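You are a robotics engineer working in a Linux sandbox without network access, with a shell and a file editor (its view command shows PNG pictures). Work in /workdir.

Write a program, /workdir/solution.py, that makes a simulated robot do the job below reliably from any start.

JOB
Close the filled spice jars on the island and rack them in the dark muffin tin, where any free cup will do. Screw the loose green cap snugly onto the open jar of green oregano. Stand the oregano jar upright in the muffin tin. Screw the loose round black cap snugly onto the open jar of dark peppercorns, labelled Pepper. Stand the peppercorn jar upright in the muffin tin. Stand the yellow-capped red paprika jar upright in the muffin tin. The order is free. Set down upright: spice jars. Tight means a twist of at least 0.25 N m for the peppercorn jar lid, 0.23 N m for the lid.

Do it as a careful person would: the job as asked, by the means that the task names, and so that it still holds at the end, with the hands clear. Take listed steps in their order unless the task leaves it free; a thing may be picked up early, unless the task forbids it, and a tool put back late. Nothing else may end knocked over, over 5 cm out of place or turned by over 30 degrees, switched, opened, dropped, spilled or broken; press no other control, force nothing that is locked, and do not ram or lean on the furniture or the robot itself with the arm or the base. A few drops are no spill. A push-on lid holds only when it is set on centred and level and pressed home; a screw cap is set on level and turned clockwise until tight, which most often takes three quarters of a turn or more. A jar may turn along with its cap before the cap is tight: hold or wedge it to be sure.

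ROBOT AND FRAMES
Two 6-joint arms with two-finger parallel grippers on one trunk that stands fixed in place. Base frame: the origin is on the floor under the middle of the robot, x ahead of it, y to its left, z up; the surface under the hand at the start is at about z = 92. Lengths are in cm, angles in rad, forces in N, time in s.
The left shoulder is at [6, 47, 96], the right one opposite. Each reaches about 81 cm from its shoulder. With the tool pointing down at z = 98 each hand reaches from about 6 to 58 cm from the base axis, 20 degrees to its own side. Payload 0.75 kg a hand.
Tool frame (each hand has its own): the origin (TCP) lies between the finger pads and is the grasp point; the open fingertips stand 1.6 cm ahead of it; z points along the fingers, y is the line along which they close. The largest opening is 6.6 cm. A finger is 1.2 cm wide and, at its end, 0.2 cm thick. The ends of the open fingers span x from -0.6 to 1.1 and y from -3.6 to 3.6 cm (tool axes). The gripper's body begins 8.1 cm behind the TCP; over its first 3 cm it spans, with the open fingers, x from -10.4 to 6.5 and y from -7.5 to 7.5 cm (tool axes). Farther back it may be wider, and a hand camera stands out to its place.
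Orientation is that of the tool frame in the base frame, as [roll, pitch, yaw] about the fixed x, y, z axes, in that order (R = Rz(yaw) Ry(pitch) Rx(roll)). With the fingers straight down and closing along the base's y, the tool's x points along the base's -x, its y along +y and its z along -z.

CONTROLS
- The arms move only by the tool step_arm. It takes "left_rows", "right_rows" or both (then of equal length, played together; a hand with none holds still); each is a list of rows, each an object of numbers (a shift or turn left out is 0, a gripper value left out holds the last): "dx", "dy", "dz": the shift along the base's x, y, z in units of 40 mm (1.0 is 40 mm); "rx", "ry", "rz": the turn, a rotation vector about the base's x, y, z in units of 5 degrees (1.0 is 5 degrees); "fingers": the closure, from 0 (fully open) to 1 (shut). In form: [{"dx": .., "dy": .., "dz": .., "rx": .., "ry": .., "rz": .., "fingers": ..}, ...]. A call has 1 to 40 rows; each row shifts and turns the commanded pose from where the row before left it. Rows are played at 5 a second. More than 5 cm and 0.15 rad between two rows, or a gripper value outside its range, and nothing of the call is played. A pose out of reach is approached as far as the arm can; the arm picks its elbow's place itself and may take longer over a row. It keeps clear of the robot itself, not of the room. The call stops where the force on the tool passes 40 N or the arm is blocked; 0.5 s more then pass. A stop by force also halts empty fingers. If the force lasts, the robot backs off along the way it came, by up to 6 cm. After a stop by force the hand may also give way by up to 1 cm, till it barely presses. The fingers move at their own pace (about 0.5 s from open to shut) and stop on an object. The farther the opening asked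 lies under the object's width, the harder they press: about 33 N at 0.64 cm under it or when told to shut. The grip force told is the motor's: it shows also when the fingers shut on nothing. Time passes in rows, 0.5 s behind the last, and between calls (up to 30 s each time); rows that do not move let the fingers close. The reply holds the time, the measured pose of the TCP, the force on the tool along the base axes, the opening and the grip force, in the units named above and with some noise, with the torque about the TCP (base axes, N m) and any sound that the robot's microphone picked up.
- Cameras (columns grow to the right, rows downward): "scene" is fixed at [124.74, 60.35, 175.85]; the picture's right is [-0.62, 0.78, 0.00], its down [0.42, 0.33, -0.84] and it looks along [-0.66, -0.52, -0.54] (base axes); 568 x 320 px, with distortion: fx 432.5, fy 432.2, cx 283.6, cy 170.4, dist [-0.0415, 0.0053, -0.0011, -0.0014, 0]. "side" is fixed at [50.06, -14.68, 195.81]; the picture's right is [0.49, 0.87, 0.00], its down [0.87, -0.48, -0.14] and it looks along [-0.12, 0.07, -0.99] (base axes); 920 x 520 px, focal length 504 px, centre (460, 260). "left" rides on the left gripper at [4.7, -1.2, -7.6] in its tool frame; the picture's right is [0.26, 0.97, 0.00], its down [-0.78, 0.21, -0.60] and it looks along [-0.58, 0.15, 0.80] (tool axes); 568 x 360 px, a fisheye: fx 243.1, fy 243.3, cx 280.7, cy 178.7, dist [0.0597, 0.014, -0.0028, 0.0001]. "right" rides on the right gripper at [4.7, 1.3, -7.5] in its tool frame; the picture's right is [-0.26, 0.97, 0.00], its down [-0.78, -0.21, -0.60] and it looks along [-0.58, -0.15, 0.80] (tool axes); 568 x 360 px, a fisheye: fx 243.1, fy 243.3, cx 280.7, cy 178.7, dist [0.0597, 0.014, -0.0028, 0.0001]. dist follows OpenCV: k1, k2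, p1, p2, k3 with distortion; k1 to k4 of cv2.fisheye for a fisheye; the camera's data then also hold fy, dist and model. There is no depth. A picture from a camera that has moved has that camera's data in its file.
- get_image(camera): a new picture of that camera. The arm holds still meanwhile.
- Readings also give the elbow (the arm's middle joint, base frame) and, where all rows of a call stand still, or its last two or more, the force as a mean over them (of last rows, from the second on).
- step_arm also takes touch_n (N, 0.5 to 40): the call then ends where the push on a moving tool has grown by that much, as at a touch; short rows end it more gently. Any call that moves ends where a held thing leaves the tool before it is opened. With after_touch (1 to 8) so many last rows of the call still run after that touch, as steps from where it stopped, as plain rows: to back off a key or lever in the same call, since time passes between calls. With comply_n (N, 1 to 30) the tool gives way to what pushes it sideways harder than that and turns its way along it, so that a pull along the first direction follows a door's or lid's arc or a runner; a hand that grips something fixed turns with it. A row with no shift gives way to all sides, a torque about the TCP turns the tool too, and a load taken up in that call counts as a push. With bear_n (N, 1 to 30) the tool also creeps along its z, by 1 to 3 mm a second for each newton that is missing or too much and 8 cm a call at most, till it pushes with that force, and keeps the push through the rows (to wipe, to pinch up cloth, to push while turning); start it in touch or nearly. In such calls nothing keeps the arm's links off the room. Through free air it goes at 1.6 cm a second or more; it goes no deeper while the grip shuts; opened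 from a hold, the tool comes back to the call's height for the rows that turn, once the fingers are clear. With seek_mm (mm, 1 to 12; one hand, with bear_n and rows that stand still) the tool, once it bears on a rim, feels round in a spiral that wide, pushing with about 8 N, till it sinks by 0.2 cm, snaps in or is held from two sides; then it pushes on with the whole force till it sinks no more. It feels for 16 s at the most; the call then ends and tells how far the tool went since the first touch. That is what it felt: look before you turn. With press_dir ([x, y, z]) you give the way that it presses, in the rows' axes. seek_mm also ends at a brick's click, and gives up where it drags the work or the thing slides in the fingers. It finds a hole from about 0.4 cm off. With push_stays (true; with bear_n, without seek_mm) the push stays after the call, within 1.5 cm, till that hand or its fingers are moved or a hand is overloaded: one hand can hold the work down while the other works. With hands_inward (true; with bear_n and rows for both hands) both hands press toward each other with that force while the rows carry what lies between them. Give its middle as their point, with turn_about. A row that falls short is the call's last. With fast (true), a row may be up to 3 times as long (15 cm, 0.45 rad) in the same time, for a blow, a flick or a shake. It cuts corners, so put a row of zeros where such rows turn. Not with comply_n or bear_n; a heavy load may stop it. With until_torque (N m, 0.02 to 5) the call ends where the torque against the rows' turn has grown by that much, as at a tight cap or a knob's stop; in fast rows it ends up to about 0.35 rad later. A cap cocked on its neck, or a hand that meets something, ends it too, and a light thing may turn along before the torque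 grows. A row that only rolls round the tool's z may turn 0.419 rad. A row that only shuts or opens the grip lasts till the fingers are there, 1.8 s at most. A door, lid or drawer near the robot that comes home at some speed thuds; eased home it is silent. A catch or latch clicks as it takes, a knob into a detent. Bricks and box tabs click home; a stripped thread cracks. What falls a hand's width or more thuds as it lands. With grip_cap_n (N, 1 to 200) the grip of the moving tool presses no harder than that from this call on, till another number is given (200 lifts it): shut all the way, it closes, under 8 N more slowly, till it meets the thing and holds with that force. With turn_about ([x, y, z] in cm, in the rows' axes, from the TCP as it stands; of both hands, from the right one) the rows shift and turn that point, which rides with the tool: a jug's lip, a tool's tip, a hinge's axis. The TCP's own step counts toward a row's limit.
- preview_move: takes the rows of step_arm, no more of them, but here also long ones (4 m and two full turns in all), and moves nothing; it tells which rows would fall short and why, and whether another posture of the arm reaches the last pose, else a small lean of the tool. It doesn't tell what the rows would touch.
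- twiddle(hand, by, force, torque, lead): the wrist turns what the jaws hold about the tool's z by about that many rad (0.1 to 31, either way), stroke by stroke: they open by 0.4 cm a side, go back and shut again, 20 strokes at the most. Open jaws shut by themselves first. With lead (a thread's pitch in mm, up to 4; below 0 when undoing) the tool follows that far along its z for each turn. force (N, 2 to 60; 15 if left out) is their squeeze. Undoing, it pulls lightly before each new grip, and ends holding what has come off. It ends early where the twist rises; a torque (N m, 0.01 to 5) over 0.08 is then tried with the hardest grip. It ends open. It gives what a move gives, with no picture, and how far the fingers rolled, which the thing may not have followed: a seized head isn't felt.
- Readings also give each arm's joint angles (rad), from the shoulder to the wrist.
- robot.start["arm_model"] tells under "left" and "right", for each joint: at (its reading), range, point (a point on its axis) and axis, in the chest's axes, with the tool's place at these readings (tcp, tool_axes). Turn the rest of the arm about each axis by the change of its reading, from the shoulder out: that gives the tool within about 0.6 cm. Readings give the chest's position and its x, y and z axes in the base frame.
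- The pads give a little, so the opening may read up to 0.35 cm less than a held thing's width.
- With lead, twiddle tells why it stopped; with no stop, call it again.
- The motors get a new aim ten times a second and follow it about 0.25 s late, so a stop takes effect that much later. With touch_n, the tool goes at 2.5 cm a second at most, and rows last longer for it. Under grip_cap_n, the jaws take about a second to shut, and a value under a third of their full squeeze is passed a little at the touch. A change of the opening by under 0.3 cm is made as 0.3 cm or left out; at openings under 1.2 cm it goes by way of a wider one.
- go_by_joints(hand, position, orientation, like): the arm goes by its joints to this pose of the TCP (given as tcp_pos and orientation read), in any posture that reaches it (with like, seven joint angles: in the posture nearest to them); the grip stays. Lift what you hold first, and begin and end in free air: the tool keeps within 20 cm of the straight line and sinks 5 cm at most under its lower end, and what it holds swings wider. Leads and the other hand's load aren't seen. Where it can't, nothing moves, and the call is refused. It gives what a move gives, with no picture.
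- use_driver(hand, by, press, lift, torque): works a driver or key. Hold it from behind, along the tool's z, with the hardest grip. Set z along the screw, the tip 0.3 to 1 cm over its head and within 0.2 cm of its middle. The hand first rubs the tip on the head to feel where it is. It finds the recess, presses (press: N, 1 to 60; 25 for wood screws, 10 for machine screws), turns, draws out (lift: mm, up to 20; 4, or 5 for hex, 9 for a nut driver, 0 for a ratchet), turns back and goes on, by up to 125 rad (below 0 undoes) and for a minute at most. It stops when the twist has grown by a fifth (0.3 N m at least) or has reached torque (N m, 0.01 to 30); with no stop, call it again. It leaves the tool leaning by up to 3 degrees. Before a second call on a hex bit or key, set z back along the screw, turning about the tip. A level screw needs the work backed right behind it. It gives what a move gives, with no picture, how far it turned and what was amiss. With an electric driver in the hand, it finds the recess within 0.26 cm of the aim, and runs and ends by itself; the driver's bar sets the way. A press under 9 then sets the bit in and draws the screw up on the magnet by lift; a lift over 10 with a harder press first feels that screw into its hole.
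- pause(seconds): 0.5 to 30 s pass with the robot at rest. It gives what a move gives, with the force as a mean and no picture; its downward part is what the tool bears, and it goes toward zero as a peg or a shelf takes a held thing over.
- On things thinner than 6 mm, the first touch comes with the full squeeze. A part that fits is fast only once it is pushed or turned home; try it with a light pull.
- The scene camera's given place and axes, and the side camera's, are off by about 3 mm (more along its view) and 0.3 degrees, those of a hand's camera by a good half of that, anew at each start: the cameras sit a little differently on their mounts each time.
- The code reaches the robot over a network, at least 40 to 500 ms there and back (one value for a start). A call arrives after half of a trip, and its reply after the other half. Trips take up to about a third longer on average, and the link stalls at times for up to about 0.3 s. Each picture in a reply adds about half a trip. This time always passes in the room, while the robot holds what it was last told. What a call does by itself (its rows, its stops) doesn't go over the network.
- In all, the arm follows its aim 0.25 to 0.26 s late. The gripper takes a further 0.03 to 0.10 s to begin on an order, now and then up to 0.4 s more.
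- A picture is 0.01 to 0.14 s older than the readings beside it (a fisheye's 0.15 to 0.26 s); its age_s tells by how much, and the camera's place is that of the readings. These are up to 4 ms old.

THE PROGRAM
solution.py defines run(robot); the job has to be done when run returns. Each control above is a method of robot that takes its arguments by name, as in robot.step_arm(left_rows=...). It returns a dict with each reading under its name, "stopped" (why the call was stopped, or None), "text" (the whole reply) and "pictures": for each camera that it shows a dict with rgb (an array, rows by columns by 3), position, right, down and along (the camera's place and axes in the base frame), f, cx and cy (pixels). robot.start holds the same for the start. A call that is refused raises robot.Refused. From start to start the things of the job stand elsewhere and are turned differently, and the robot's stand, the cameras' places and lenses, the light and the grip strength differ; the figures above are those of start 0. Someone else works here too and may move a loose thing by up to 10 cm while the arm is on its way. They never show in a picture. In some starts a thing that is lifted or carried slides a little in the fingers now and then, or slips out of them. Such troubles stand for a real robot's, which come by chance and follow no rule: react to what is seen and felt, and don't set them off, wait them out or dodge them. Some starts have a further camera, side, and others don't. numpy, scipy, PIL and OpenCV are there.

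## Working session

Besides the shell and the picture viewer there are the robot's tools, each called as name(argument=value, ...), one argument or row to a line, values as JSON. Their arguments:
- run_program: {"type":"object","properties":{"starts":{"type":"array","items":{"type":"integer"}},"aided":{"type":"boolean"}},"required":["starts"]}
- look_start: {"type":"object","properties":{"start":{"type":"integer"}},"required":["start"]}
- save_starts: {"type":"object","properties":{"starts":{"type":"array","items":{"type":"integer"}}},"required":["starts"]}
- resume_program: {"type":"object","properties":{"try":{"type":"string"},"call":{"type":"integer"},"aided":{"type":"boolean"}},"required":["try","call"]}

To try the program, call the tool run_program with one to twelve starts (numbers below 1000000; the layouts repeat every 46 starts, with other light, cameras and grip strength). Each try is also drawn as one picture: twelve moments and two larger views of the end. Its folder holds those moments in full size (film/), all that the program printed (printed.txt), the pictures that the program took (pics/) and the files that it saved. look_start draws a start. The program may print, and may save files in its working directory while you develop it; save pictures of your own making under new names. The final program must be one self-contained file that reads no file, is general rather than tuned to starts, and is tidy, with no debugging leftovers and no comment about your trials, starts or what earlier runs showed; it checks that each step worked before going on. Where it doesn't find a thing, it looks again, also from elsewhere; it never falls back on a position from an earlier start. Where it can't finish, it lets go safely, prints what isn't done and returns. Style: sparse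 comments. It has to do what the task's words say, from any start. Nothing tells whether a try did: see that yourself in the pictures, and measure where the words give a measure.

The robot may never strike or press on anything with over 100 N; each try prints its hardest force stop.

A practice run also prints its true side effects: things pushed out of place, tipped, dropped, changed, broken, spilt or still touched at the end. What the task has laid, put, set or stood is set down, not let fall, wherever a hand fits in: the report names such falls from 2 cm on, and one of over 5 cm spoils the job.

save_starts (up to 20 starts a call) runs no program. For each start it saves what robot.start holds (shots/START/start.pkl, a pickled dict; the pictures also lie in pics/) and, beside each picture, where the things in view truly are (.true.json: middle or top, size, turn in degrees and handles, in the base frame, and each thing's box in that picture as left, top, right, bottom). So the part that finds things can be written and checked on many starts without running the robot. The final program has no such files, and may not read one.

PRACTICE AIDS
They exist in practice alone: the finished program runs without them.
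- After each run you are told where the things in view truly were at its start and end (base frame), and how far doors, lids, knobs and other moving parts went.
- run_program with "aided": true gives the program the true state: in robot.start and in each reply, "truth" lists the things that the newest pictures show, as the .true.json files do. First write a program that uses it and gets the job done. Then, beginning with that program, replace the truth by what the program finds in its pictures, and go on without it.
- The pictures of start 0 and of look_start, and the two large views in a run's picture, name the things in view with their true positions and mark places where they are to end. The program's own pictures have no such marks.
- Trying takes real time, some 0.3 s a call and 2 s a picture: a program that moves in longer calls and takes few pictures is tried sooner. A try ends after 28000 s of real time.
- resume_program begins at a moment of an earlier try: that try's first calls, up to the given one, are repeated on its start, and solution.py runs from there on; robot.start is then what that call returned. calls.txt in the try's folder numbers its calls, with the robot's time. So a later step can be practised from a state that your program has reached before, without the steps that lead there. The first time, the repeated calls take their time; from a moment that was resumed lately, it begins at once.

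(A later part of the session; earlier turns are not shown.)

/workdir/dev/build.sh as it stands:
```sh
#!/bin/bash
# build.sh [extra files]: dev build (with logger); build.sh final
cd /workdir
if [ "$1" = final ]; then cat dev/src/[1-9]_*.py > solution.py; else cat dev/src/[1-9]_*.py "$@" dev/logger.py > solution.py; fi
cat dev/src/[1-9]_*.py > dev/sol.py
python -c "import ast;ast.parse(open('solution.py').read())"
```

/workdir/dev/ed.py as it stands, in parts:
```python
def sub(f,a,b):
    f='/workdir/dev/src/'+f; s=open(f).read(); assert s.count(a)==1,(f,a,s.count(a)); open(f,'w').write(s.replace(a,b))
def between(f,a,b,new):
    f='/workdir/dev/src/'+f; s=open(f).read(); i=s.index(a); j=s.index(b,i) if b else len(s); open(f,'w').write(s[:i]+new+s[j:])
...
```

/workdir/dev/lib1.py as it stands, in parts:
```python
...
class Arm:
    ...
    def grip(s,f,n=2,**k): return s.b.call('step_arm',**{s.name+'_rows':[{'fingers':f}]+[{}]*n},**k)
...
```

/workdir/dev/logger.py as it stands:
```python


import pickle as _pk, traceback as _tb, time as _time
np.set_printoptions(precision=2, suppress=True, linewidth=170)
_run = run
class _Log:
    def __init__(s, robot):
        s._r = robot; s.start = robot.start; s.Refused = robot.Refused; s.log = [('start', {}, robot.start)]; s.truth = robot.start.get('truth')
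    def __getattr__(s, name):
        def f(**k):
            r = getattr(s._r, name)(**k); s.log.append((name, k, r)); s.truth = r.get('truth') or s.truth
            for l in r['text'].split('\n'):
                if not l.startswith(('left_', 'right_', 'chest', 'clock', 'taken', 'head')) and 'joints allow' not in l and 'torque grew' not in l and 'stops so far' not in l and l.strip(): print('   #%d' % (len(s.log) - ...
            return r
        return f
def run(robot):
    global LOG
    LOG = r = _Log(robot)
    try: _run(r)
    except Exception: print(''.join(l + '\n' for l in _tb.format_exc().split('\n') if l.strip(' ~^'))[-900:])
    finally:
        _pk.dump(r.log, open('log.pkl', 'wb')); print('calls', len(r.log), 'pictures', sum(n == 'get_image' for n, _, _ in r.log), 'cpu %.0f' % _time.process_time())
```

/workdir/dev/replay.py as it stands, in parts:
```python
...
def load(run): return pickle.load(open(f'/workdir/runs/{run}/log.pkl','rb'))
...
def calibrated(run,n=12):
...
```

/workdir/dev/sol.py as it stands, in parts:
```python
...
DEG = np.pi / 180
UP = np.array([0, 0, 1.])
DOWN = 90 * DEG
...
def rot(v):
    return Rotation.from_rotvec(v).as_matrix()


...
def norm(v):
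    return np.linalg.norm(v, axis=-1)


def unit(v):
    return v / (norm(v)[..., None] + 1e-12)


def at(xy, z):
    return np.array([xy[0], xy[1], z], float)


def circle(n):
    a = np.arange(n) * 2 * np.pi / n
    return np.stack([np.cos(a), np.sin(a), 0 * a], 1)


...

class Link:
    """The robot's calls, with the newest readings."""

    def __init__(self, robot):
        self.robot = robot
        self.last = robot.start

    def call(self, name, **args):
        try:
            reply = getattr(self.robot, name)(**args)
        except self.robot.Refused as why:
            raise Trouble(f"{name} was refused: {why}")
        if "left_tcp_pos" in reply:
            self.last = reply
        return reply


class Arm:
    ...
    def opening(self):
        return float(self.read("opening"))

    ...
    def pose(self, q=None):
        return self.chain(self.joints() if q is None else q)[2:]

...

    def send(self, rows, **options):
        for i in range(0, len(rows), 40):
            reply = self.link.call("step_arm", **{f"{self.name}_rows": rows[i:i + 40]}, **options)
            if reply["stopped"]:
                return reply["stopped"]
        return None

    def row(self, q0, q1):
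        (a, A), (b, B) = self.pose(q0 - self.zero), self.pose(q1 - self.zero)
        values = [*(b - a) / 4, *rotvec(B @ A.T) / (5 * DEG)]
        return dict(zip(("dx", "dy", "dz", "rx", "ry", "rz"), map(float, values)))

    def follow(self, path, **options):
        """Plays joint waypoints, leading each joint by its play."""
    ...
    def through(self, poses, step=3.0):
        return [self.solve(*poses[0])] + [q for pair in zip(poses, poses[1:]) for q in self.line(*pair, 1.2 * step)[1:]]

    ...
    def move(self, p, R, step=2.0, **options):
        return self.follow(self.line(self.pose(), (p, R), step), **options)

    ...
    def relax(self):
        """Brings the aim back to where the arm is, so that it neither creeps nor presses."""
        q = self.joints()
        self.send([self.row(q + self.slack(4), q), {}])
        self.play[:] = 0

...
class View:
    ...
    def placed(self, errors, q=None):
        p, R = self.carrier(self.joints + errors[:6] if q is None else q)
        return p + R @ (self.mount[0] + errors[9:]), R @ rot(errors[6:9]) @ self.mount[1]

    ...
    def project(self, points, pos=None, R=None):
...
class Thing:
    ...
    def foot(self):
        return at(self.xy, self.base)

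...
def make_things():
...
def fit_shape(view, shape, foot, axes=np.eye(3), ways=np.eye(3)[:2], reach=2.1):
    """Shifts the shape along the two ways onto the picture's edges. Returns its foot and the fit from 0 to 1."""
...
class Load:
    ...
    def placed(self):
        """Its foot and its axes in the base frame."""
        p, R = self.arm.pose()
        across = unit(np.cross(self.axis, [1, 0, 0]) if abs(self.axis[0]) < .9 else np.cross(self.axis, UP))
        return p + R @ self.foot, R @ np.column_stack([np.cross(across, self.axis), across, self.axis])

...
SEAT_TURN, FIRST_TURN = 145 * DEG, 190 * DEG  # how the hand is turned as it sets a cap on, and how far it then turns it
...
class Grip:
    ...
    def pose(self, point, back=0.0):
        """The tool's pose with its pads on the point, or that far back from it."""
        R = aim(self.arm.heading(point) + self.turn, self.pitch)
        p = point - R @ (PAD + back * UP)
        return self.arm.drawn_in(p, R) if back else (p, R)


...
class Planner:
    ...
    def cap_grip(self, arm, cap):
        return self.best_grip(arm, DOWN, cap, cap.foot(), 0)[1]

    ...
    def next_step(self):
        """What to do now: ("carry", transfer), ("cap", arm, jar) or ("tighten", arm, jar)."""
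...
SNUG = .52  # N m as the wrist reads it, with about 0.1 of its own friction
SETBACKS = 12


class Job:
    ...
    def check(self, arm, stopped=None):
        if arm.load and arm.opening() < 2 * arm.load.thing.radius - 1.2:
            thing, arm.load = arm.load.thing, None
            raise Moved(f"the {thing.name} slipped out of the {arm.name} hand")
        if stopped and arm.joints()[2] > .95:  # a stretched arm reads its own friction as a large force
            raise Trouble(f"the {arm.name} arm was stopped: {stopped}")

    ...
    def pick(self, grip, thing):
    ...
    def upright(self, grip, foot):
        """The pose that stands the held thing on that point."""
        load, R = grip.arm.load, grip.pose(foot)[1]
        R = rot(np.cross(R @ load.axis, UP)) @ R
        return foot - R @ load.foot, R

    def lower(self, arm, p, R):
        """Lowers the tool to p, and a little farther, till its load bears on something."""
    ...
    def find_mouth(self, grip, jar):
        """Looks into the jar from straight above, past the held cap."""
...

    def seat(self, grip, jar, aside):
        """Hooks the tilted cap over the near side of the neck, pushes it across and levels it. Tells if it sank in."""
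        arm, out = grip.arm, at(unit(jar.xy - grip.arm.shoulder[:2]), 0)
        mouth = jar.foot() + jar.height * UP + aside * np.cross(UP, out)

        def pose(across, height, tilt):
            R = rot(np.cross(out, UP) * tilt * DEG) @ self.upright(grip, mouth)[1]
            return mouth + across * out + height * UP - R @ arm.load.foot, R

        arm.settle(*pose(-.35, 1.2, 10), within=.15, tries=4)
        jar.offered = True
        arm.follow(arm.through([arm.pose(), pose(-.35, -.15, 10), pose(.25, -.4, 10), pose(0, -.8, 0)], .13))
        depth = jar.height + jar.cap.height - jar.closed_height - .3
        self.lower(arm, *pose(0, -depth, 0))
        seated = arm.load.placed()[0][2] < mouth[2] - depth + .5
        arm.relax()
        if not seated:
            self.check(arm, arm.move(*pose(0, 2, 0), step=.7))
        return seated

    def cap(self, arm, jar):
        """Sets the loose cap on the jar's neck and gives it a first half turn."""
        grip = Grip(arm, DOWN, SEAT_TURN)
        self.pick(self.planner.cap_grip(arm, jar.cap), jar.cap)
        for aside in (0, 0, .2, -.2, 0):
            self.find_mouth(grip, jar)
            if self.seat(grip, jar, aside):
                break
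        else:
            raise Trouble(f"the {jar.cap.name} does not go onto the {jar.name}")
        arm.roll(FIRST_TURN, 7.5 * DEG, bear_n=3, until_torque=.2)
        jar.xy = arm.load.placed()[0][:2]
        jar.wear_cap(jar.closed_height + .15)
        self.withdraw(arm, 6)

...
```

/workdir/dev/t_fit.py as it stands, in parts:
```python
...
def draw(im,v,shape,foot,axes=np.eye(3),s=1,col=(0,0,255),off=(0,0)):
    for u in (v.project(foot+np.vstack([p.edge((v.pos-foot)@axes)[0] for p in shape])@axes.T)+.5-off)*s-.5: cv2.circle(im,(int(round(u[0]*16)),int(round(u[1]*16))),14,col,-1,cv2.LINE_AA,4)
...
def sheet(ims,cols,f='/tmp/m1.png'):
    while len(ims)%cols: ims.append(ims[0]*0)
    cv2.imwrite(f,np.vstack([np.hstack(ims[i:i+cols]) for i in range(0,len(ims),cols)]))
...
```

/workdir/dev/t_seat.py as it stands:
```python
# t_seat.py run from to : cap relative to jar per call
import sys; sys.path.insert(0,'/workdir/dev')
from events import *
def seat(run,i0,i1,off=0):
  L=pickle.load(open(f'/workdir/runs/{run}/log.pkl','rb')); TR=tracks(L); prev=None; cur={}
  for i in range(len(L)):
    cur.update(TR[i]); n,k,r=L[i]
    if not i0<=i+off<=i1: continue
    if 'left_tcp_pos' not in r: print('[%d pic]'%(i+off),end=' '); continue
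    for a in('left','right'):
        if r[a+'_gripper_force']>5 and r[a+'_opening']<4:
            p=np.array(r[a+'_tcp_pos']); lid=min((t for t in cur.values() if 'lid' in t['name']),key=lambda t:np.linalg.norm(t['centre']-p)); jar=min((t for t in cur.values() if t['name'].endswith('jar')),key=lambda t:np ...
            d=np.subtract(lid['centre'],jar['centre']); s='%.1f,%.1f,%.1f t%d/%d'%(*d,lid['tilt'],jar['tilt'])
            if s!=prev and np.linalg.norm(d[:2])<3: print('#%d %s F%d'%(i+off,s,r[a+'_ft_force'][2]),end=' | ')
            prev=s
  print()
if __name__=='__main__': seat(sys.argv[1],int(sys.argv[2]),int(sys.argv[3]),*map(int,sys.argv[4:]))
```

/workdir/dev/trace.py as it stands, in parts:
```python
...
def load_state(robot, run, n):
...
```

View /workdir/runs/022_start2/film.png

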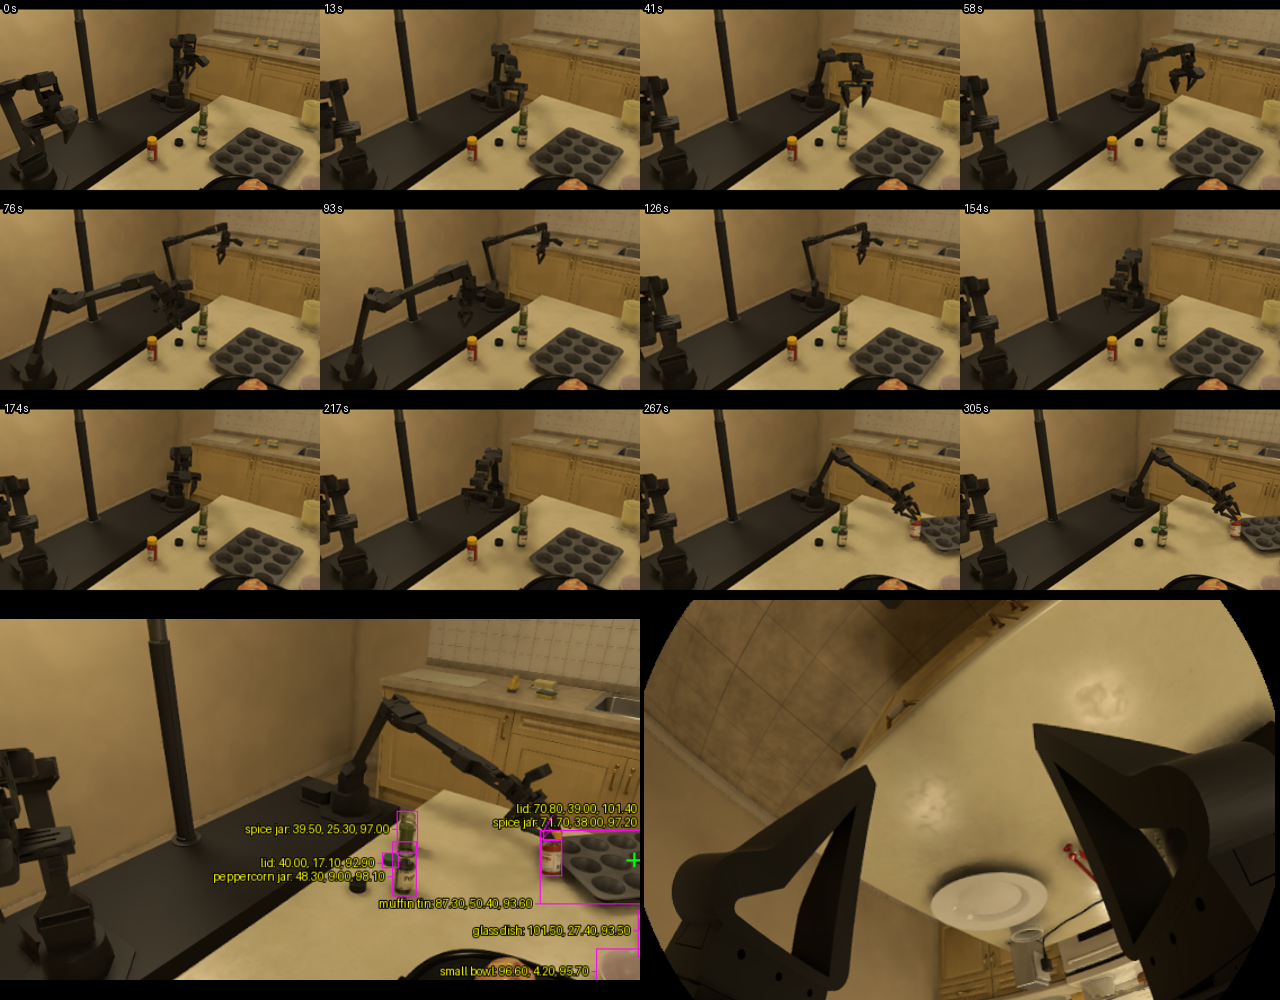

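```bash
cd /workdir; python - <<'EOF'
import pickle, numpy as np
np.set_printoptions(precision=2,suppress=True,linewidth=170)
L=pickle.load(open('/workdir/runs/022_start2/log.pkl','rb'))
print(pickle.load(open('/workdir/runs/022_start2/cal.pkl','rb'))[0]['left'][:6]*57.3)
for i in range(91,100):
    if 'left_joint angles' in L[i][2]: print(i,np.array(L[i][2]['left_joint angles']),np.array(L[i][2]['left_tcp_pos']),np.array(list(L[i][1].get('left_rows',[{}])[-1].values())))
EOF
for s in 1 9 10 11 13 6; do echo "== $s"; grep -h seat runs/022_start$s/details.txt | head -7 | sed 's/array//; s/seat//' | tr '\n' ' '; echo; done
```

```text
[ 2.38 -0.4  -0.63 -5.22  3.74  0.21]
91 [ 1.13  0.41  0.    1.61 -0.15 -0.03  0.07] [ 32.58  -9.86 100.51] [ 0.14 -0.26 -0.16  0.03 -0.01  0.  ]
92 [ 1.13  0.41  0.    1.6  -0.17 -0.03  0.08] [ 32.69  -9.89 100.49] []
94 [ 1.13  0.57  0.    1.41 -0.18  0.01  0.09] [ 34.59 -13.65  98.35] [ 0.09 -0.19 -0.1  -0.   -0.01  0.01]
95 [ 1.13  0.57  0.    1.4  -0.18  0.01  0.09] [ 34.65 -13.75  98.51] [-0.   -0.02  0.06 -0.05  0.   -0.01]
96 [ 1.13  0.57  0.    1.4  -0.18  0.01  0.1 ] [ 34.65 -13.77  98.55] [-0.05  0.07  0.44 -0.24 -0.09 -0.01]
97 [ 1.13  0.57  0.    1.4  -0.17  0.01  0.08] [ 34.56 -13.74  98.44] [-0.02  0.02 -0.02  0.03  0.01 -0.01]
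98 [ 1.13  0.57  0.    1.41 -0.18  0.01  0.09] [ 34.48 -13.74  98.39] [-0.01 -0.    0.06 -0.03 -0.03 -0.02]
99 [ 1.13  0.56  0.    1.41 -0.18  0.02  0.09] [ 34.51 -13.64  98.42] []
== 1
#162  ore True 0 (([-0.1,  0.1,  4.7]), 1, 1) #384  pep False 0 (([0.3, 0. , 9.1]), 12, 0) #394  pep False 0 (([0. , 0.6, 9.1]), 12, 0) #403  pep False 0.2 (([0.2, 0.3, 8.9]), 11, 0) #413  pep False -0.2 (([ 0. , -0.5,  9.1]), 7, 0) #423  pep True 0 (([ 0.1, -0.2,  5.9]), 6, 1) 
== 9
#181  ore False 0 (([0. , 0.2, 7.8]), 0, 0) #191  ore False 0 (([-0.2,  0.1,  7.9]), 0, 0) #200  ore False 0.2 (([-0.1,  0.3,  8.1]), 0, 0) #209  ore False -0.2 (([-0.1,  0.1,  7.8]), 1, 0) #218  ore False 0 (([-0.1,  0.1,  7.7]), 1, 0) #278  ore True 0 (([-0.1, -0.1,  4.8]), 1, 1) #415  pep True 0 (([ 0. , -0.1,  5.7]), 1, 1) 
== 10
#115  pep False 0 (([0.1, 0.2, 9. ]), 3, 0) #123  pep True 0 (([-0.1, -0.1,  5.7]), 1, 1) #351  ore False 0 (([ 0. , -0.1,  7.9]), 0, 0) #361  ore False 0 (([-0.1,  0. ,  7.8]), 0, 0) #370  ore False 0.2 (([0.3, 0.1, 8. ]), 0, 0) #379  ore False -0.2 (([-0.1, -0.2,  7.9]), 0, 0) #388  ore False 0 (([ 0.2, -0.1,  8.2]), 0, 0) 
== 11
#112  ore False 0 (([-0.2,  0.3,  8. ]), 1, 0) #122  ore False 0 (([-0.2,  0. ,  7.7]), 1, 0) #132  ore False 0.2 (([-0.2,  0.3,  7.4]), 1, 0) #142  ore False -0.2 (([-0.3,  0.1,  8. ]), 1, 0) #152  ore False 0 (([-0.2,  0. ,  7.6]), 1, 0) #211  ore False 0 (([-0.2,  0.2,  7.7]), 1, 0) #221  ore False 0 (([-0.2,  0.3,  7.7]), 1, 0) 
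== 13
#135  pep True 0 (([0. , 0. , 5.7]), 0, 0) #228  ore False 0 (([0.1, 0. , 7.8]), 0, 0) #235  ore True 0 (([-0.1,  0. ,  4.7]), 1, 1) 
== 6
#117  ore False 0 (([-0.1, -0.2,  8.1]), 1, 0) #126  ore False 0 (([-0.2, -0.2,  8. ]), 1, 0) #135  ore True 0.2 (([ 0. , -0.1,  4.7]), 1, 1) #302  pep False 0 (([-0.2, -0.2,  9.3]), 1, 0) #311  pep True 0 (([ 0. , -0.1,  5.7]), 1, 1) 
```

```bash
cd /workdir; grep -h " load" runs/022_start*/details.txt | awk '{d=$8-$10; k=$3; n[k]++; s[k]+=d; q[k]+=d*d; if (d>.7||d<-.7||$5>.5) print} END {for (k in n) print k,n[k],s[k]/n[k],sqrt(q[k]/n[k])}'; grep -h "stands\|snug" runs/022_start*/details.txt | cut -c1-150
```

```text
#291 load ore slide 1.94 foot z 92.88 true 94.70 t1
#710 load ore slide 0.00 foot z 97.72 true 95.10 t41
#716 load ore slide 0.00 foot z 94.03 true 91.70 t46
#106 load pap slide 0.00 foot z 97.02 true 92.40 t13
#112 load pap slide 0.00 foot z 96.73 true 92.20 t18
#122 load pap slide 0.00 foot z 96.90 true 92.20 t19
#131 load pap slide 0.00 foot z 96.86 true 92.20 t17
#270 load pep slide 2.80 foot z 91.85 true 92.15 t7
#385 load pep slide 1.44 foot z 95.37 true 96.65 t21
#783 load pep slide 3.08 foot z 90.86 true 93.95 t1
#786 load pep slide 0.33 foot z 94.02 true 97.45 t1
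#95 load ore slide 2.27 foot z 91.41 true 93.70 t1
#98 load ore slide 0.05 foot z 94.30 true 96.60 t1
#120 load ore slide 2.26 foot z 91.41 true 93.80 t1
#123 load ore slide 0.05 foot z 94.49 true 96.80 t1
gre 26 -0.0265385 0.157321
pap 22 0.935455 1.98373
ore 37 -0.0297297 1.01772
bla 14 -0.118571 0.171672
pep 24 -0.155833 1.01988
#136 stands pap True 0.79 [ 0.41 -0.02] ([64.9, 12.2, 97.4], 0)
#233 snug True ['159:-0.01', '83:-0.19', '83:0.23', '81:0.46', '80:0.49', '78:0.51', '76:0.49', '74:0.53', '72:0.41', '70:0.59', '69:0.67']
#273 stands ore True 0.66 [ 0.41 -0.25] ([55.8, 4.9, 97.4], 0)
#473 snug True ['149:0.00', '99:-0.20', '99:0.25', '98:0.49', '96:0.56']
#506 stands pep True 0.47 [0.1 0.1] ([58.6, 28.9, 98.5], 0)
#87 stands pap True 0.77 [0.77 0.32] ([67.0, -17.3, 97.4], 0)
#236 snug True ['60:0.01', '93:-0.33', '93:0.08', '94:0.50', '96:0.50', '98:0.54', '100:0.55']
#273 stands pep False 0.12 [-1.88 -0.8 ] ([57.7, -9.0, 97.8], 55)
#519 snug False ['155:0.01', '92:-0.28', '92:0.17', '91:0.33', '88:0.26', '87:0.34', '85:0.37', '83:0.47', '81:0.49', '79:0.48', '77:0.47', '75:0.53',
#537 snug True ['154:0.02', '151:-0.38', '151:0.15', '151:0.50', '149:0.54', '147:0.48', '144:0.34', '142:0.36', '141:0.45', '139:0.53', '137:0.54']
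#84 stands pap True 0.73 [0.41 0.25] ([62.4, -10.5, 97.4], 0)
#689 snug True ['150:-0.02', '68:-0.22', '68:0.22', '67:0.43', '65:0.45', '63:0.47', '61:0.54', '59:0.52']
#728 stands ore True 0.61 [ 0.41 -0.44] ([62.4, 5.6, 97.4], 0)
#839 snug True ['66:-0.04', '92:-0.21', '92:0.25', '93:0.50', '95:0.46', '97:0.45', '99:0.45', '100:0.60', '103:0.57']
#877 stands pep True 0.40 [0.48 0.4 ] ([54.2, -10.3, 98.6], 0)
#80 stands pap True 0.77 [-0.02  0.01] ([51.9, 1.4, 97.4], 0)
#281 snug True ['167:0.08', '150:-0.25', '150:0.22', '149:0.51', '147:0.53', '145:0.52']
#321 stands ore True 0.60 [ 0.89 -0.22] ([70.6, 24.1, 97.4], 0)
#204 snug True ['164:-0.03', '80:-0.22', '80:0.23', '79:0.44', '77:0.44', '75:0.46', '73:0.48', '71:0.50', '69:0.50', '67:0.51', '65:0.60']
#245 stands ore True 0.66 [0.05 0.03] ([61.7, 8.3, 97.4], 0)
#356 snug True ['56:-0.01', '138:-0.30', '138:0.11', '139:0.51', '141:0.49', '143:0.50', '145:0.54', '148:0.29', '149:0.36', '151:0.42', '153:0.40', '
#395 stands pep False 0.13 [0.21 1.18] ([63.3, -6.5, 97.0], 51)
#81 stands pap True 0.75 [-0.08  0.15] ([63.6, 21.0, 97.4], 0)
#249 snug True ['59:0.03', '91:-0.40', '91:0.05', '92:0.39', '94:0.46', '96:0.49', '98:0.50', '100:0.56']
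#289 stands ore True 0.53 [ 0.51 -0.15] ([62.1, 5.1, 97.4], 0)
#438 snug True ['156:0.01', '127:-0.34', '127:0.17', '127:0.44', '124:0.54', '123:0.54']
#79 stands pap True 0.70 [0.71 0.51] ([62.1, -9.2, 97.4], 0)
#318 snug True ['149:0.02', '62:-0.35', '62:0.05', '61:0.42', '59:0.48', '57:0.48', '55:0.52', '53:0.49', '51:0.63']
#355 stands ore True 0.64 [ 0.59 -0.45] ([62.1, 6.6, 97.4], 0)
#452 snug True ['58:0.06', '129:-0.24', '129:0.22', '130:0.53', '132:0.49', '134:0.55', '136:0.56']
#486 stands pep True 0.42 [0.03 0.02] ([53.9, -17.2, 98.5], 0)
```

```bash
cd /workdir; cat > dev/t_a.py <<'EOF'
from t_fit import *
L,tin,arms,cams,V=calibrated('022_start2'); a=arms['left']; link=a.link
for i in (92,98,99,100):
    link.last=L[i][2]; print(i,a.pose()[0],[t['centre'] for t in L[i][2]['truth'] if t['name']=='spice jar' and t['centre'][1]<0])
print(tin, cams['left'].errors[6:9]/DEG, cams['left'].errors[9:])
jars,caps=make_things(); pap=jars[0]; ims=[]
for i in (90,93,102,106):
    v=V[i]; link.last=v.state; im=v.rgb[:,:,::-1].copy(); im=(255*(im/255.)**.7).astype(np.uint8)
    p,R=a.pose()
    for s in (-1,1):
        for x in (-.2,.95):
            u=v.project(p+R@[x,s*a.opening()/2,1.6]); cv2.circle(im,tuple(u.astype(int)),2,(0,255,0),-1)
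    if i<100: foot,f=fit_shape(v,pap.shape,at((36.8,-12.1),92)); draw(im,v,pap.shape,foot); print(i,foot,f,(foot+6.2*UP-p)@R)
    ims.append(cv2.resize(im,None,fx=1.1,fy=1.1))
sheet(ims,2)
EOF
rm -f /tmp/m1.png; python dev/t_a.py; python dev/t_seat.py 022_start11 104 122;  python dev/t_seat.py 022_start9 173 191
```

```text
92 [ 34.98  -8.37 100.31] [[37.3, -12.3, 97.0]]
98 [ 36.89 -12.16  98.27] [[37.3, -12.3, 97.0]]
99 [ 36.87 -12.07  98.23] [[36.4, -12.6, 97.0]]
100 [ 36.59 -12.29  99.84] [[36.8, -12.7, 98.9]]
Tin(x=np.float64(71.03004799425808), y=np.float64(15.049579549241603), yaw=np.float64(1.467935752088628)) [ 0.1 -0.1 -0. ] [-0.17  0.06  0.13]
90 [ 36.68 -12.42  92.  ] 0.7042450771829781 [0.32 0.2  8.91]
93 [ 37.12 -12.59  92.  ] 0.6129270625381242 [-0.19 -0.07  5.17]
#104 -1.4,2.6,10.7 t4/0 F-10 | [105 pic] #106 -0.6,0.5,6.8 t10/0 F5 | #107 -0.6,0.4,6.8 t10/0 F0 | #108 -0.4,0.2,5.9 t2/2 F0 | #109 -0.3,0.1,5.8 t2/3 F4 | #110 -0.1,0.1,5.8 t2/4 F27 | #111 0.1,0.0,6.0 t2/0 F-2 | #112 -0.2,0.3,8.0 t1/0 F-10 | #113 -1.9,2.2,10.1 t1/0 F6 | #114 -1.9,2.3,10.0 t1/0 F6 | [115 pic] #116 -0.8,0.4,6.8 t10/0 F5 | #117 -0.6,0.4,6.9 t11/0 F-6 | #118 -0.3,0.3,5.9 t2/1 F0 | #119 -0.2,0.2,5.8 t1/2 F4 | #120 -0.2,0.2,5.9 t1/2 F22 | #121 0.1,0.0,6.6 t2/0 F-8 | #122 -0.2,0.0,7.7 t1/0 F-9 | 
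[173 pic] #174 -1.4,2.1,10.8 t4/0 F-10 | #175 -1.4,2.1,10.9 t4/0 F-9 | [176 pic] #177 -0.5,0.7,6.9 t10/0 F6 | #178 -0.4,0.6,5.9 t2/0 F-2 | #179 -0.2,0.3,5.8 t1/3 F1 | #180 0.1,0.1,6.0 t1/0 F-10 | #181 0.0,0.2,7.8 t0/0 F-13 | #182 -1.5,2.4,10.2 t1/0 F8 | [184 pic] #185 -0.6,0.8,6.9 t10/0 F6 | #186 -0.5,0.4,7.1 t11/0 F-7 | #187 -0.5,0.5,7.2 t10/0 F-10 | #188 -0.3,0.3,5.9 t2/2 F0 | #189 -0.1,0.3,5.8 t1/2 F7 | #190 0.2,0.1,6.2 t2/0 F-7 | #191 -0.2,0.1,7.9 t0/0 F-11 | 
```

View /tmp/m1.png

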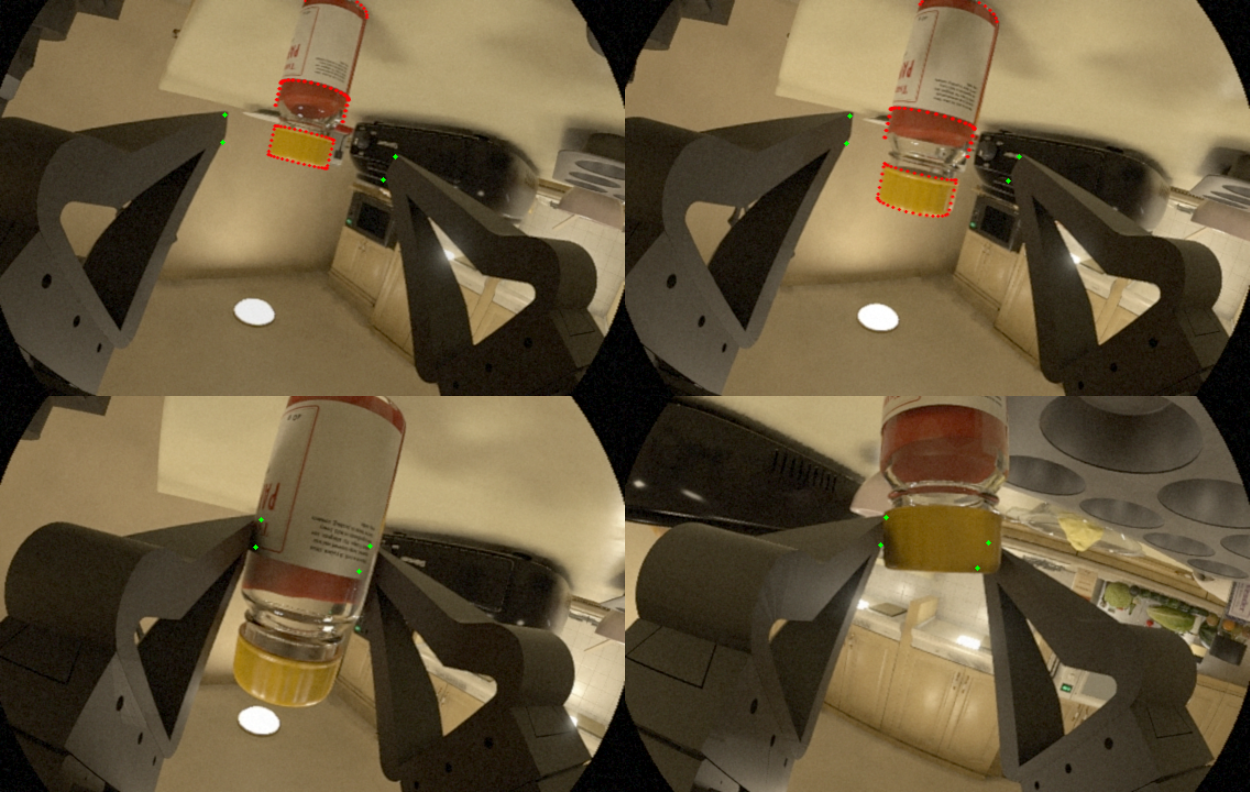

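```bash
cd /workdir; python - <<'EOF'
import sys; sys.path.insert(0,'/workdir/dev'); from ed import *
between(J,'    def seat(','    def cap(','''    def seat(self, grip, jar, aside):
        """Hooks the tilted cap over the near side of the neck and levels it. Tells whether it sank in."""
        arm, out = grip.arm, at(unit(jar.xy - grip.arm.shoulder[:2]), 0)
        mouth = jar.foot() + jar.height * UP + aside * np.cross(UP, out)
        depth = jar.height + jar.cap.height - jar.closed_height - .3

        def pose(across, height, tilt):
            turn = rot(np.cross(out, UP) * tilt * DEG)
            R, low_edge = turn @ self.upright(grip, mouth)[1], mouth + (across - BORE) * out + height * UP
            return low_edge + BORE * turn @ out - R @ arm.load.foot, R

        arm.move(*pose(-2.2, 1.9, 22))
        arm.move(*pose(-1.4, 1.1, 22), step=.3)
        arm.move(*pose(-.75, .45, 22), step=.3)
        jar.offered = True
        arm.follow(arm.through([arm.pose(), pose(.35, -.62, 22), pose(.3, -.65, 12), pose(.2, -.8, 0)], .2))
        self.lower(arm, *pose(0, -depth, 0))
        seated = arm.load.placed()[0][2] < mouth[2] - depth + .5
        arm.relax()
        if not seated:
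            self.check(arm, arm.move(*pose(0, 2, 0), step=.7))
        return seated

''')
sub(J,"SETBACKS = 12\n","SETBACKS = 12\nBORE = 1.8  # inner radius of a cap\n")
between(A,'    def send(','    def row(','''    def send(self, rows, **options):
        rows = [part for row in rows for part in split(row)]
        for i in range(0, len(rows), 40):
            reply = self.link.call("step_arm", **{f"{self.name}_rows": rows[i:i + 40]}, **options)
            if reply["stopped"]:
                return reply["stopped"]
        return None

''')
sub(A,'''class Link:''','''def split(row):
    """A row in as many equal parts as its length calls for."""
    shift, turn = (norm(np.array([row.get(kind + axis, 0) for axis in "xyz"])) for kind in "dr")
    n = int(max(shift / 1.2, turn / 1.68)) + 1
    return [{name: value / n for name, value in row.items()}] * n


class Link:''')
EOF
cat > dev/x_seat.py <<'EOF'
def rel(jar):
    T=LOG.truth; j=min((t for t in T if t['name'].endswith('jar')),key=lambda t:norm(np.array(t['centre'][:2])-jar.xy)); l=min((t for t in T if 'lid' in t['name']),key=lambda t:norm(np.array(t['centre'][:2])-jar.xy))
    return '%s t%d/%d'%(np.subtract(l['centre'],j['centre']).round(1),l['tilt'],j['tilt'])
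def run(robot):
    job = load_state(robot, RUN, AT)
    _, arm, jar = job.planner.next_step(); grip = Grip(arm, DOWN, SEAT_TURN)
    job.pick(job.planner.cap_grip(arm, jar.cap), jar.cap); print(arm.load.foot)
    for a, b in ((0,0),(.25,0),(-.2,0),(0,.25),(0,-.25),(.15,.35),(-.1,-.35),(0,0)):
        job.find_mouth(grip, jar); out = at(unit(jar.xy - arm.shoulder[:2]),0)
        mouth = jar.foot() + jar.height * UP + b * np.cross(UP, out) + a * out
        def pose(across, height, tilt):
            turn = rot(np.cross(out, UP) * tilt * DEG)
            R, low_edge = turn @ job.upright(grip, mouth)[1], mouth + (across - BORE) * out + height * UP
            return low_edge + BORE * turn @ out - R @ arm.load.foot, R
        def err(P): d = arm.pose()[0] - P[0]; return 'e%s' % np.array([d @ out, d @ np.cross(UP, out), d[2]])
        arm.move(*pose(-2.2, 1.9, 22)); arm.move(*pose(-1.4, 1.1, 22), step=.3); arm.move(*pose(-.75, .45, 22), step=.3)
        print(a, b, err(pose(-.75, .45, 22)), end=' ')
        arm.follow(arm.through([arm.pose(), pose(.35, -.62, 22)], .2)); print(err(pose(.35, -.62, 22)), rel(jar), end=' ')
        arm.follow(arm.through([arm.pose(), pose(.3, -.65, 12), pose(.2, -.8, 0)], .2)); print(err(pose(.2, -.8, 0)), rel(jar), end=' ')
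        arm.move(*pose(0, 2, 0), step=.5); print(rel(jar))
RUN, AT = '022_start11', 85
EOF
dev/build.sh dev/trace.py dev/x_seat.py
```

```text
(no output)
```

resume_program(
  try="022_start11",
  call=85,
  aided=true,
)

```text
start 11: the program ran to its end; ended at 288 s after 72 calls; force stops 0; side effects: spice/cap is still touched; picture: runs/023_start11/film.png
truly, at the start (base frame, cm): spice jar middle [44.2, 19.8, 97.0], turned -142.0 degrees; muffin tin middle [62.5, 1.6, 93.6], turned 90.0 degrees; peppercorn jar middle [42.4, 2.9, 98.1], turned 118.0 degrees; spice jar middle [45.8, -26.8, 97.0], turned 169.0 degrees; peppercorn jar lid middle [35.0, -3.2, 93.1], turned -90.0 degrees; lid middle [35.0, 10.8, 92.9], turned -90.0 degrees; lid middle [45.8, -26.8, 101.4], turned 169.0 degrees; left island drawer middle [46.4, 11.0, 77.6], slid to 0.0 (shut 0.0, open 37.0)
truly, at the end (base frame, cm): spice jar middle [42.6, 22.0, 101.9], turned -138.0 degrees; muffin tin middle [62.5, 1.6, 93.6], turned 90.0 degrees; peppercorn jar middle [42.4, 2.9, 98.1], turned 118.0 degrees; spice jar middle [62.4, -10.5, 97.4], turned 175.0 degrees; lid middle [42.7, 22.0, 106.7], turned 110.0 degrees; peppercorn jar lid middle [35.0, -3.2, 93.1], turned -90.0 degrees; left island drawer middle [46.4, 11.0, 77.6], slid to 0.0 (shut 0.0, open 37.0); lid middle [62.4, -10.5, 101.8], turned 175.0 degrees; large mug middle [77.4, 36.0, 98.2], turned 126.0 degrees; grill dial middle [60.7, -61.3, 97.3], turned to 0.0 degrees (shut 0.0, open 230.0); lavender sprig middle [76.7, 27.5, 92.4], turned 10.0 degrees
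truly, parts that move: left island drawer slides from 0 (shut) to 370 (open) mm: 0 at the start, 0 to 0 on the way, 0 at the end; grill dial turns from 0 (shut) to 230 (open) degrees: 0 at the start, 0 to 0 on the way, 0 at the end; middle island drawer slides from 0 (shut) to 370 (open) mm: 0 at the start, 0 to 0 on the way, 0 at the end
#85 Clore [0.1  0.02 1.95]
0 0 e[-0.01  0.08 -0.03] e[-0.02  0.08 -0.04] [-0.2  0.2  5.6] t22/1 e[0.09 0.01 0.02] [0.  0.  4.9] t1/0 [-0.2  0.   7.6] t2/0
0.25 0 e[0.06 0.02 0.07] e[-0.08 -0.1  -0.16] [-0.3  0.1  5.5] t23/2 e[0.08 0.09 0.09] [0.1 0.  5. ] t2/1 [-0.1  0.   7.6] t1/0
-0.2 0 e[-0.   -0.07 -0.14] e[-0.1   0.12  0.08] [-0.4  0.4  5.7] t22/0 e[ 0.12  0.15 -0.  ] [0.  0.1 4.9] t1/1 [0.  0.2 7.5] t1/0
0 0.25 e[ 0.02 -0.07  0.07] e[-0.09  0.02  0.01] [-0.2  0.4  5.7] t23/1 e[0.1  0.17 0.06] [0.1 0.1 4.9] t1/2 [-0.1  0.1  7.5] t1/1
0 -0.25 e[0.15 0.04 0.05] e[-0.03  0.   -0.01] [-0.3  0.2  5.6] t23/1 e[ 0.02 -0.06  0.12] [-0.1  0.   4.9] t2/0 [-0.1  0.1  7.6] t1/0
0.15 0.35 e[ 0.09 -0.    0.04] e[-0.03  0.05  0.04] [-0.1  0.4  5.5] t23/2 e[ 0.1   0.06 -0.  ] [0.  0.1 4.8] t1/1 [0.1 0.1 4.8] t1/1
!#157 Traceback (most recent call last):
  File "solution.py", line 1799, in run
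    try: _run(r)
  File "solution.py", line 1768, in run
    job.find_mouth(grip, jar); out = at(unit(jar.xy - arm.shoulder[:2]),0)
  File "solution.py", line 1537, in find_mouth
    raise Trouble(f"the {jar.cap.name} has shifted in the fingers")
solmod.Trouble: the green cap has shifted in the fingers

calls 73 pictures 11 cpu 6
```

```bash
cd /workdir; grep "load.*slide [1-9]" runs/022_start*/details.txt | cut -c10-80; grep "loc pep" runs/022_start{7,13,10}/details.txt | cut -c15-90 | awk '{printf "%s %s %s %s%s%s| ", $1,$4,$6,$8,$9,$10}' | sed 's/details.txt//g' | cut -c1-2500; cat > dev/t_a.py <<'EOF'
from t_fit import *
ims=[]
for run,idx in (('022_start9',(95,)),('022_start11',(783,)),('022_start7',(455,)),('022_start13',(149,)),('022_start10',(137,270))):
    L=load(run)
    for i in idx:
        for c,p in L[i][2]['pictures'].items():
            im=p['rgb'][:,:,::-1].copy(); im=(255*(im/255.)**.7).astype(np.uint8)[:,74:494]; im=im[::-1,::-1].copy(); cv2.putText(im,'%s %d'%(run[9:],i),(5,20),0,.6,(0,255,255),2); ims.append(im)
sheet(ims,3)
EOF
rm -f /tmp/m1.png; python dev/t_a.py
```

```text
start10/details.txt:#291 load ore slide 1.94 foot z 92.88 true 94.70 t1
start6/details.txt:#270 load pep slide 2.80 foot z 91.85 true 92.15 t7
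start6/details.txt:#385 load pep slide 1.44 foot z 95.37 true 96.65 t21
start7/details.txt:#783 load pep slide 3.08 foot z 90.86 true 93.95 t1
start9/details.txt:#95 load ore slide 2.27 foot z 91.41 true 93.70 t1
start9/details.txt:#120 load ore slide 2.26 foot z 91.41 true 93.80 t1
7/:#85 d26 0.15 [0.570.41]| 7/:#88 d17 0.03 [0.540.44]| 7/:#91 d13 0.14 [0.450.54]| 7/:#400 d23 1.17 [0.80.82]| 7/:#403 d17 0.09 [0.720.87]| 7/:#407 d13 0.13 [0.840.79]| 7/:#449 d23 0.72 [0.850.05]| 7/:#452 d16 0.85 [0.240.63]| 7/:#455 d15 1.51 [1.35-0.38]| 7/:#484 d23 0.54 [0.840.06]| 7/:#487 d16 0.82 [0.240.63]| 7/:#490 d12 1.59 [-0.412.08]| 7/:#513 d23 0.55 [0.870.05]| 7/:#516 d16 0.85 [0.230.61]| 7/:#519 d14 1.37 [1.25-0.3| 7/:#548 d23 0.54 [0.860.04]| 7/:#551 d16 0.85 [0.230.61]| 7/:#554 d14 1.38 [1.25-0.33]| 7/:#577 d23 0.54 [0.850.05]| 7/:#580 d16 0.82 [0.240.58]| 7/:#583 d14 1.35 [1.24-0.32]| 7/:#612 d23 0.54 [0.850.05]| 7/:#615 d16 0.79 [0.250.57]| 7/:#618 d15 1.78 [1.5-0.7]| 7/:#641 d23 0.57 [0.870.06]| 7/:#644 d16 0.85 [0.230.63]| 7/:#647 d14 1.43 [1.27-0.36]| 7/:#676 d23 0.53 [0.860.06]| 7/:#679 d16 0.84 [0.230.61]| 7/:#682 d14 1.43 [1.29-0.34]| 7/:#705 d23 0.54 [0.870.06]| 7/:#708 d16 0.81 [0.250.59]| 7/:#711 d14 1.41 [1.3-0.34]| 7/:#740 d23 0.49 [0.810.1]| 7/:#743 d16 0.72 [0.260.56]| 7/:#746 d14 1.33 [1.26-0.31]| 7/:#769 d23 0.52 [0.840.07]| 7/:#772 d16 0.84 [0.220.63]| 7/:#775 d13 0.50 [-0.240.83]| 7/:#796 d24 1.26 [0.770.06]| 7/:#799 d16 0.83 [0.130.59]| 7/:#802 d14 1.41 [1.18-0.34]| 7/:#831 d23 0.55 [0.780.]| 7/:#834 d16 0.80 [0.20.55]| 7/:#837 d14 1.32 [1.18-0.33]| 13/:#84 d23 0.08 [0.73-0.19]| 13/:#87 d16 0.15 [0.72-0.04]| 13/:#91 d13 0.12 [0.73-0.15]| 13/:#143 d22 0.28 [0.920.03]| 13/:#146 d17 0.05 [0.880.06]| 13/:#149 d16 2.72 [2.562.2]| 13/:#178 d22 0.38 [0.970.06]| 13/:#181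 d17 0.08 [0.90.11]| 13/:#184 d16 2.69 [2.62.19]| 13/:#385 d22 0.35 [0.910.03]| 13/:#388 d17 0.01 [0.920.03]| 13/:#391 d16 2.66 [2.522.15]| 10/:#131 d26 0.34 [0.07-0.42]| 10/:#134 d17 0.05 [0.11-0.4| 10/:#137 d16 2.55 [1.18-2.71]| 10/:#166 d27 0.57 [0.03-0.35]| 10/:#169 d17 0.05 [0.08-0.33]| 10/:#172 d16 2.69 [1.18-2.79]| 10/:#195 d27 0.59 [0.03-0.39]| 10/:#198 d17 0.07 [0.09-0.35]| 10/:#201 d13 0.01 [0.08-0.36]| 10/:#247 d24 0.67 [0.180.26]| 10/:#250 d17 0.24 [0.380.39]| 10/:#253 d14 0.36 [0.650.63]| 
```

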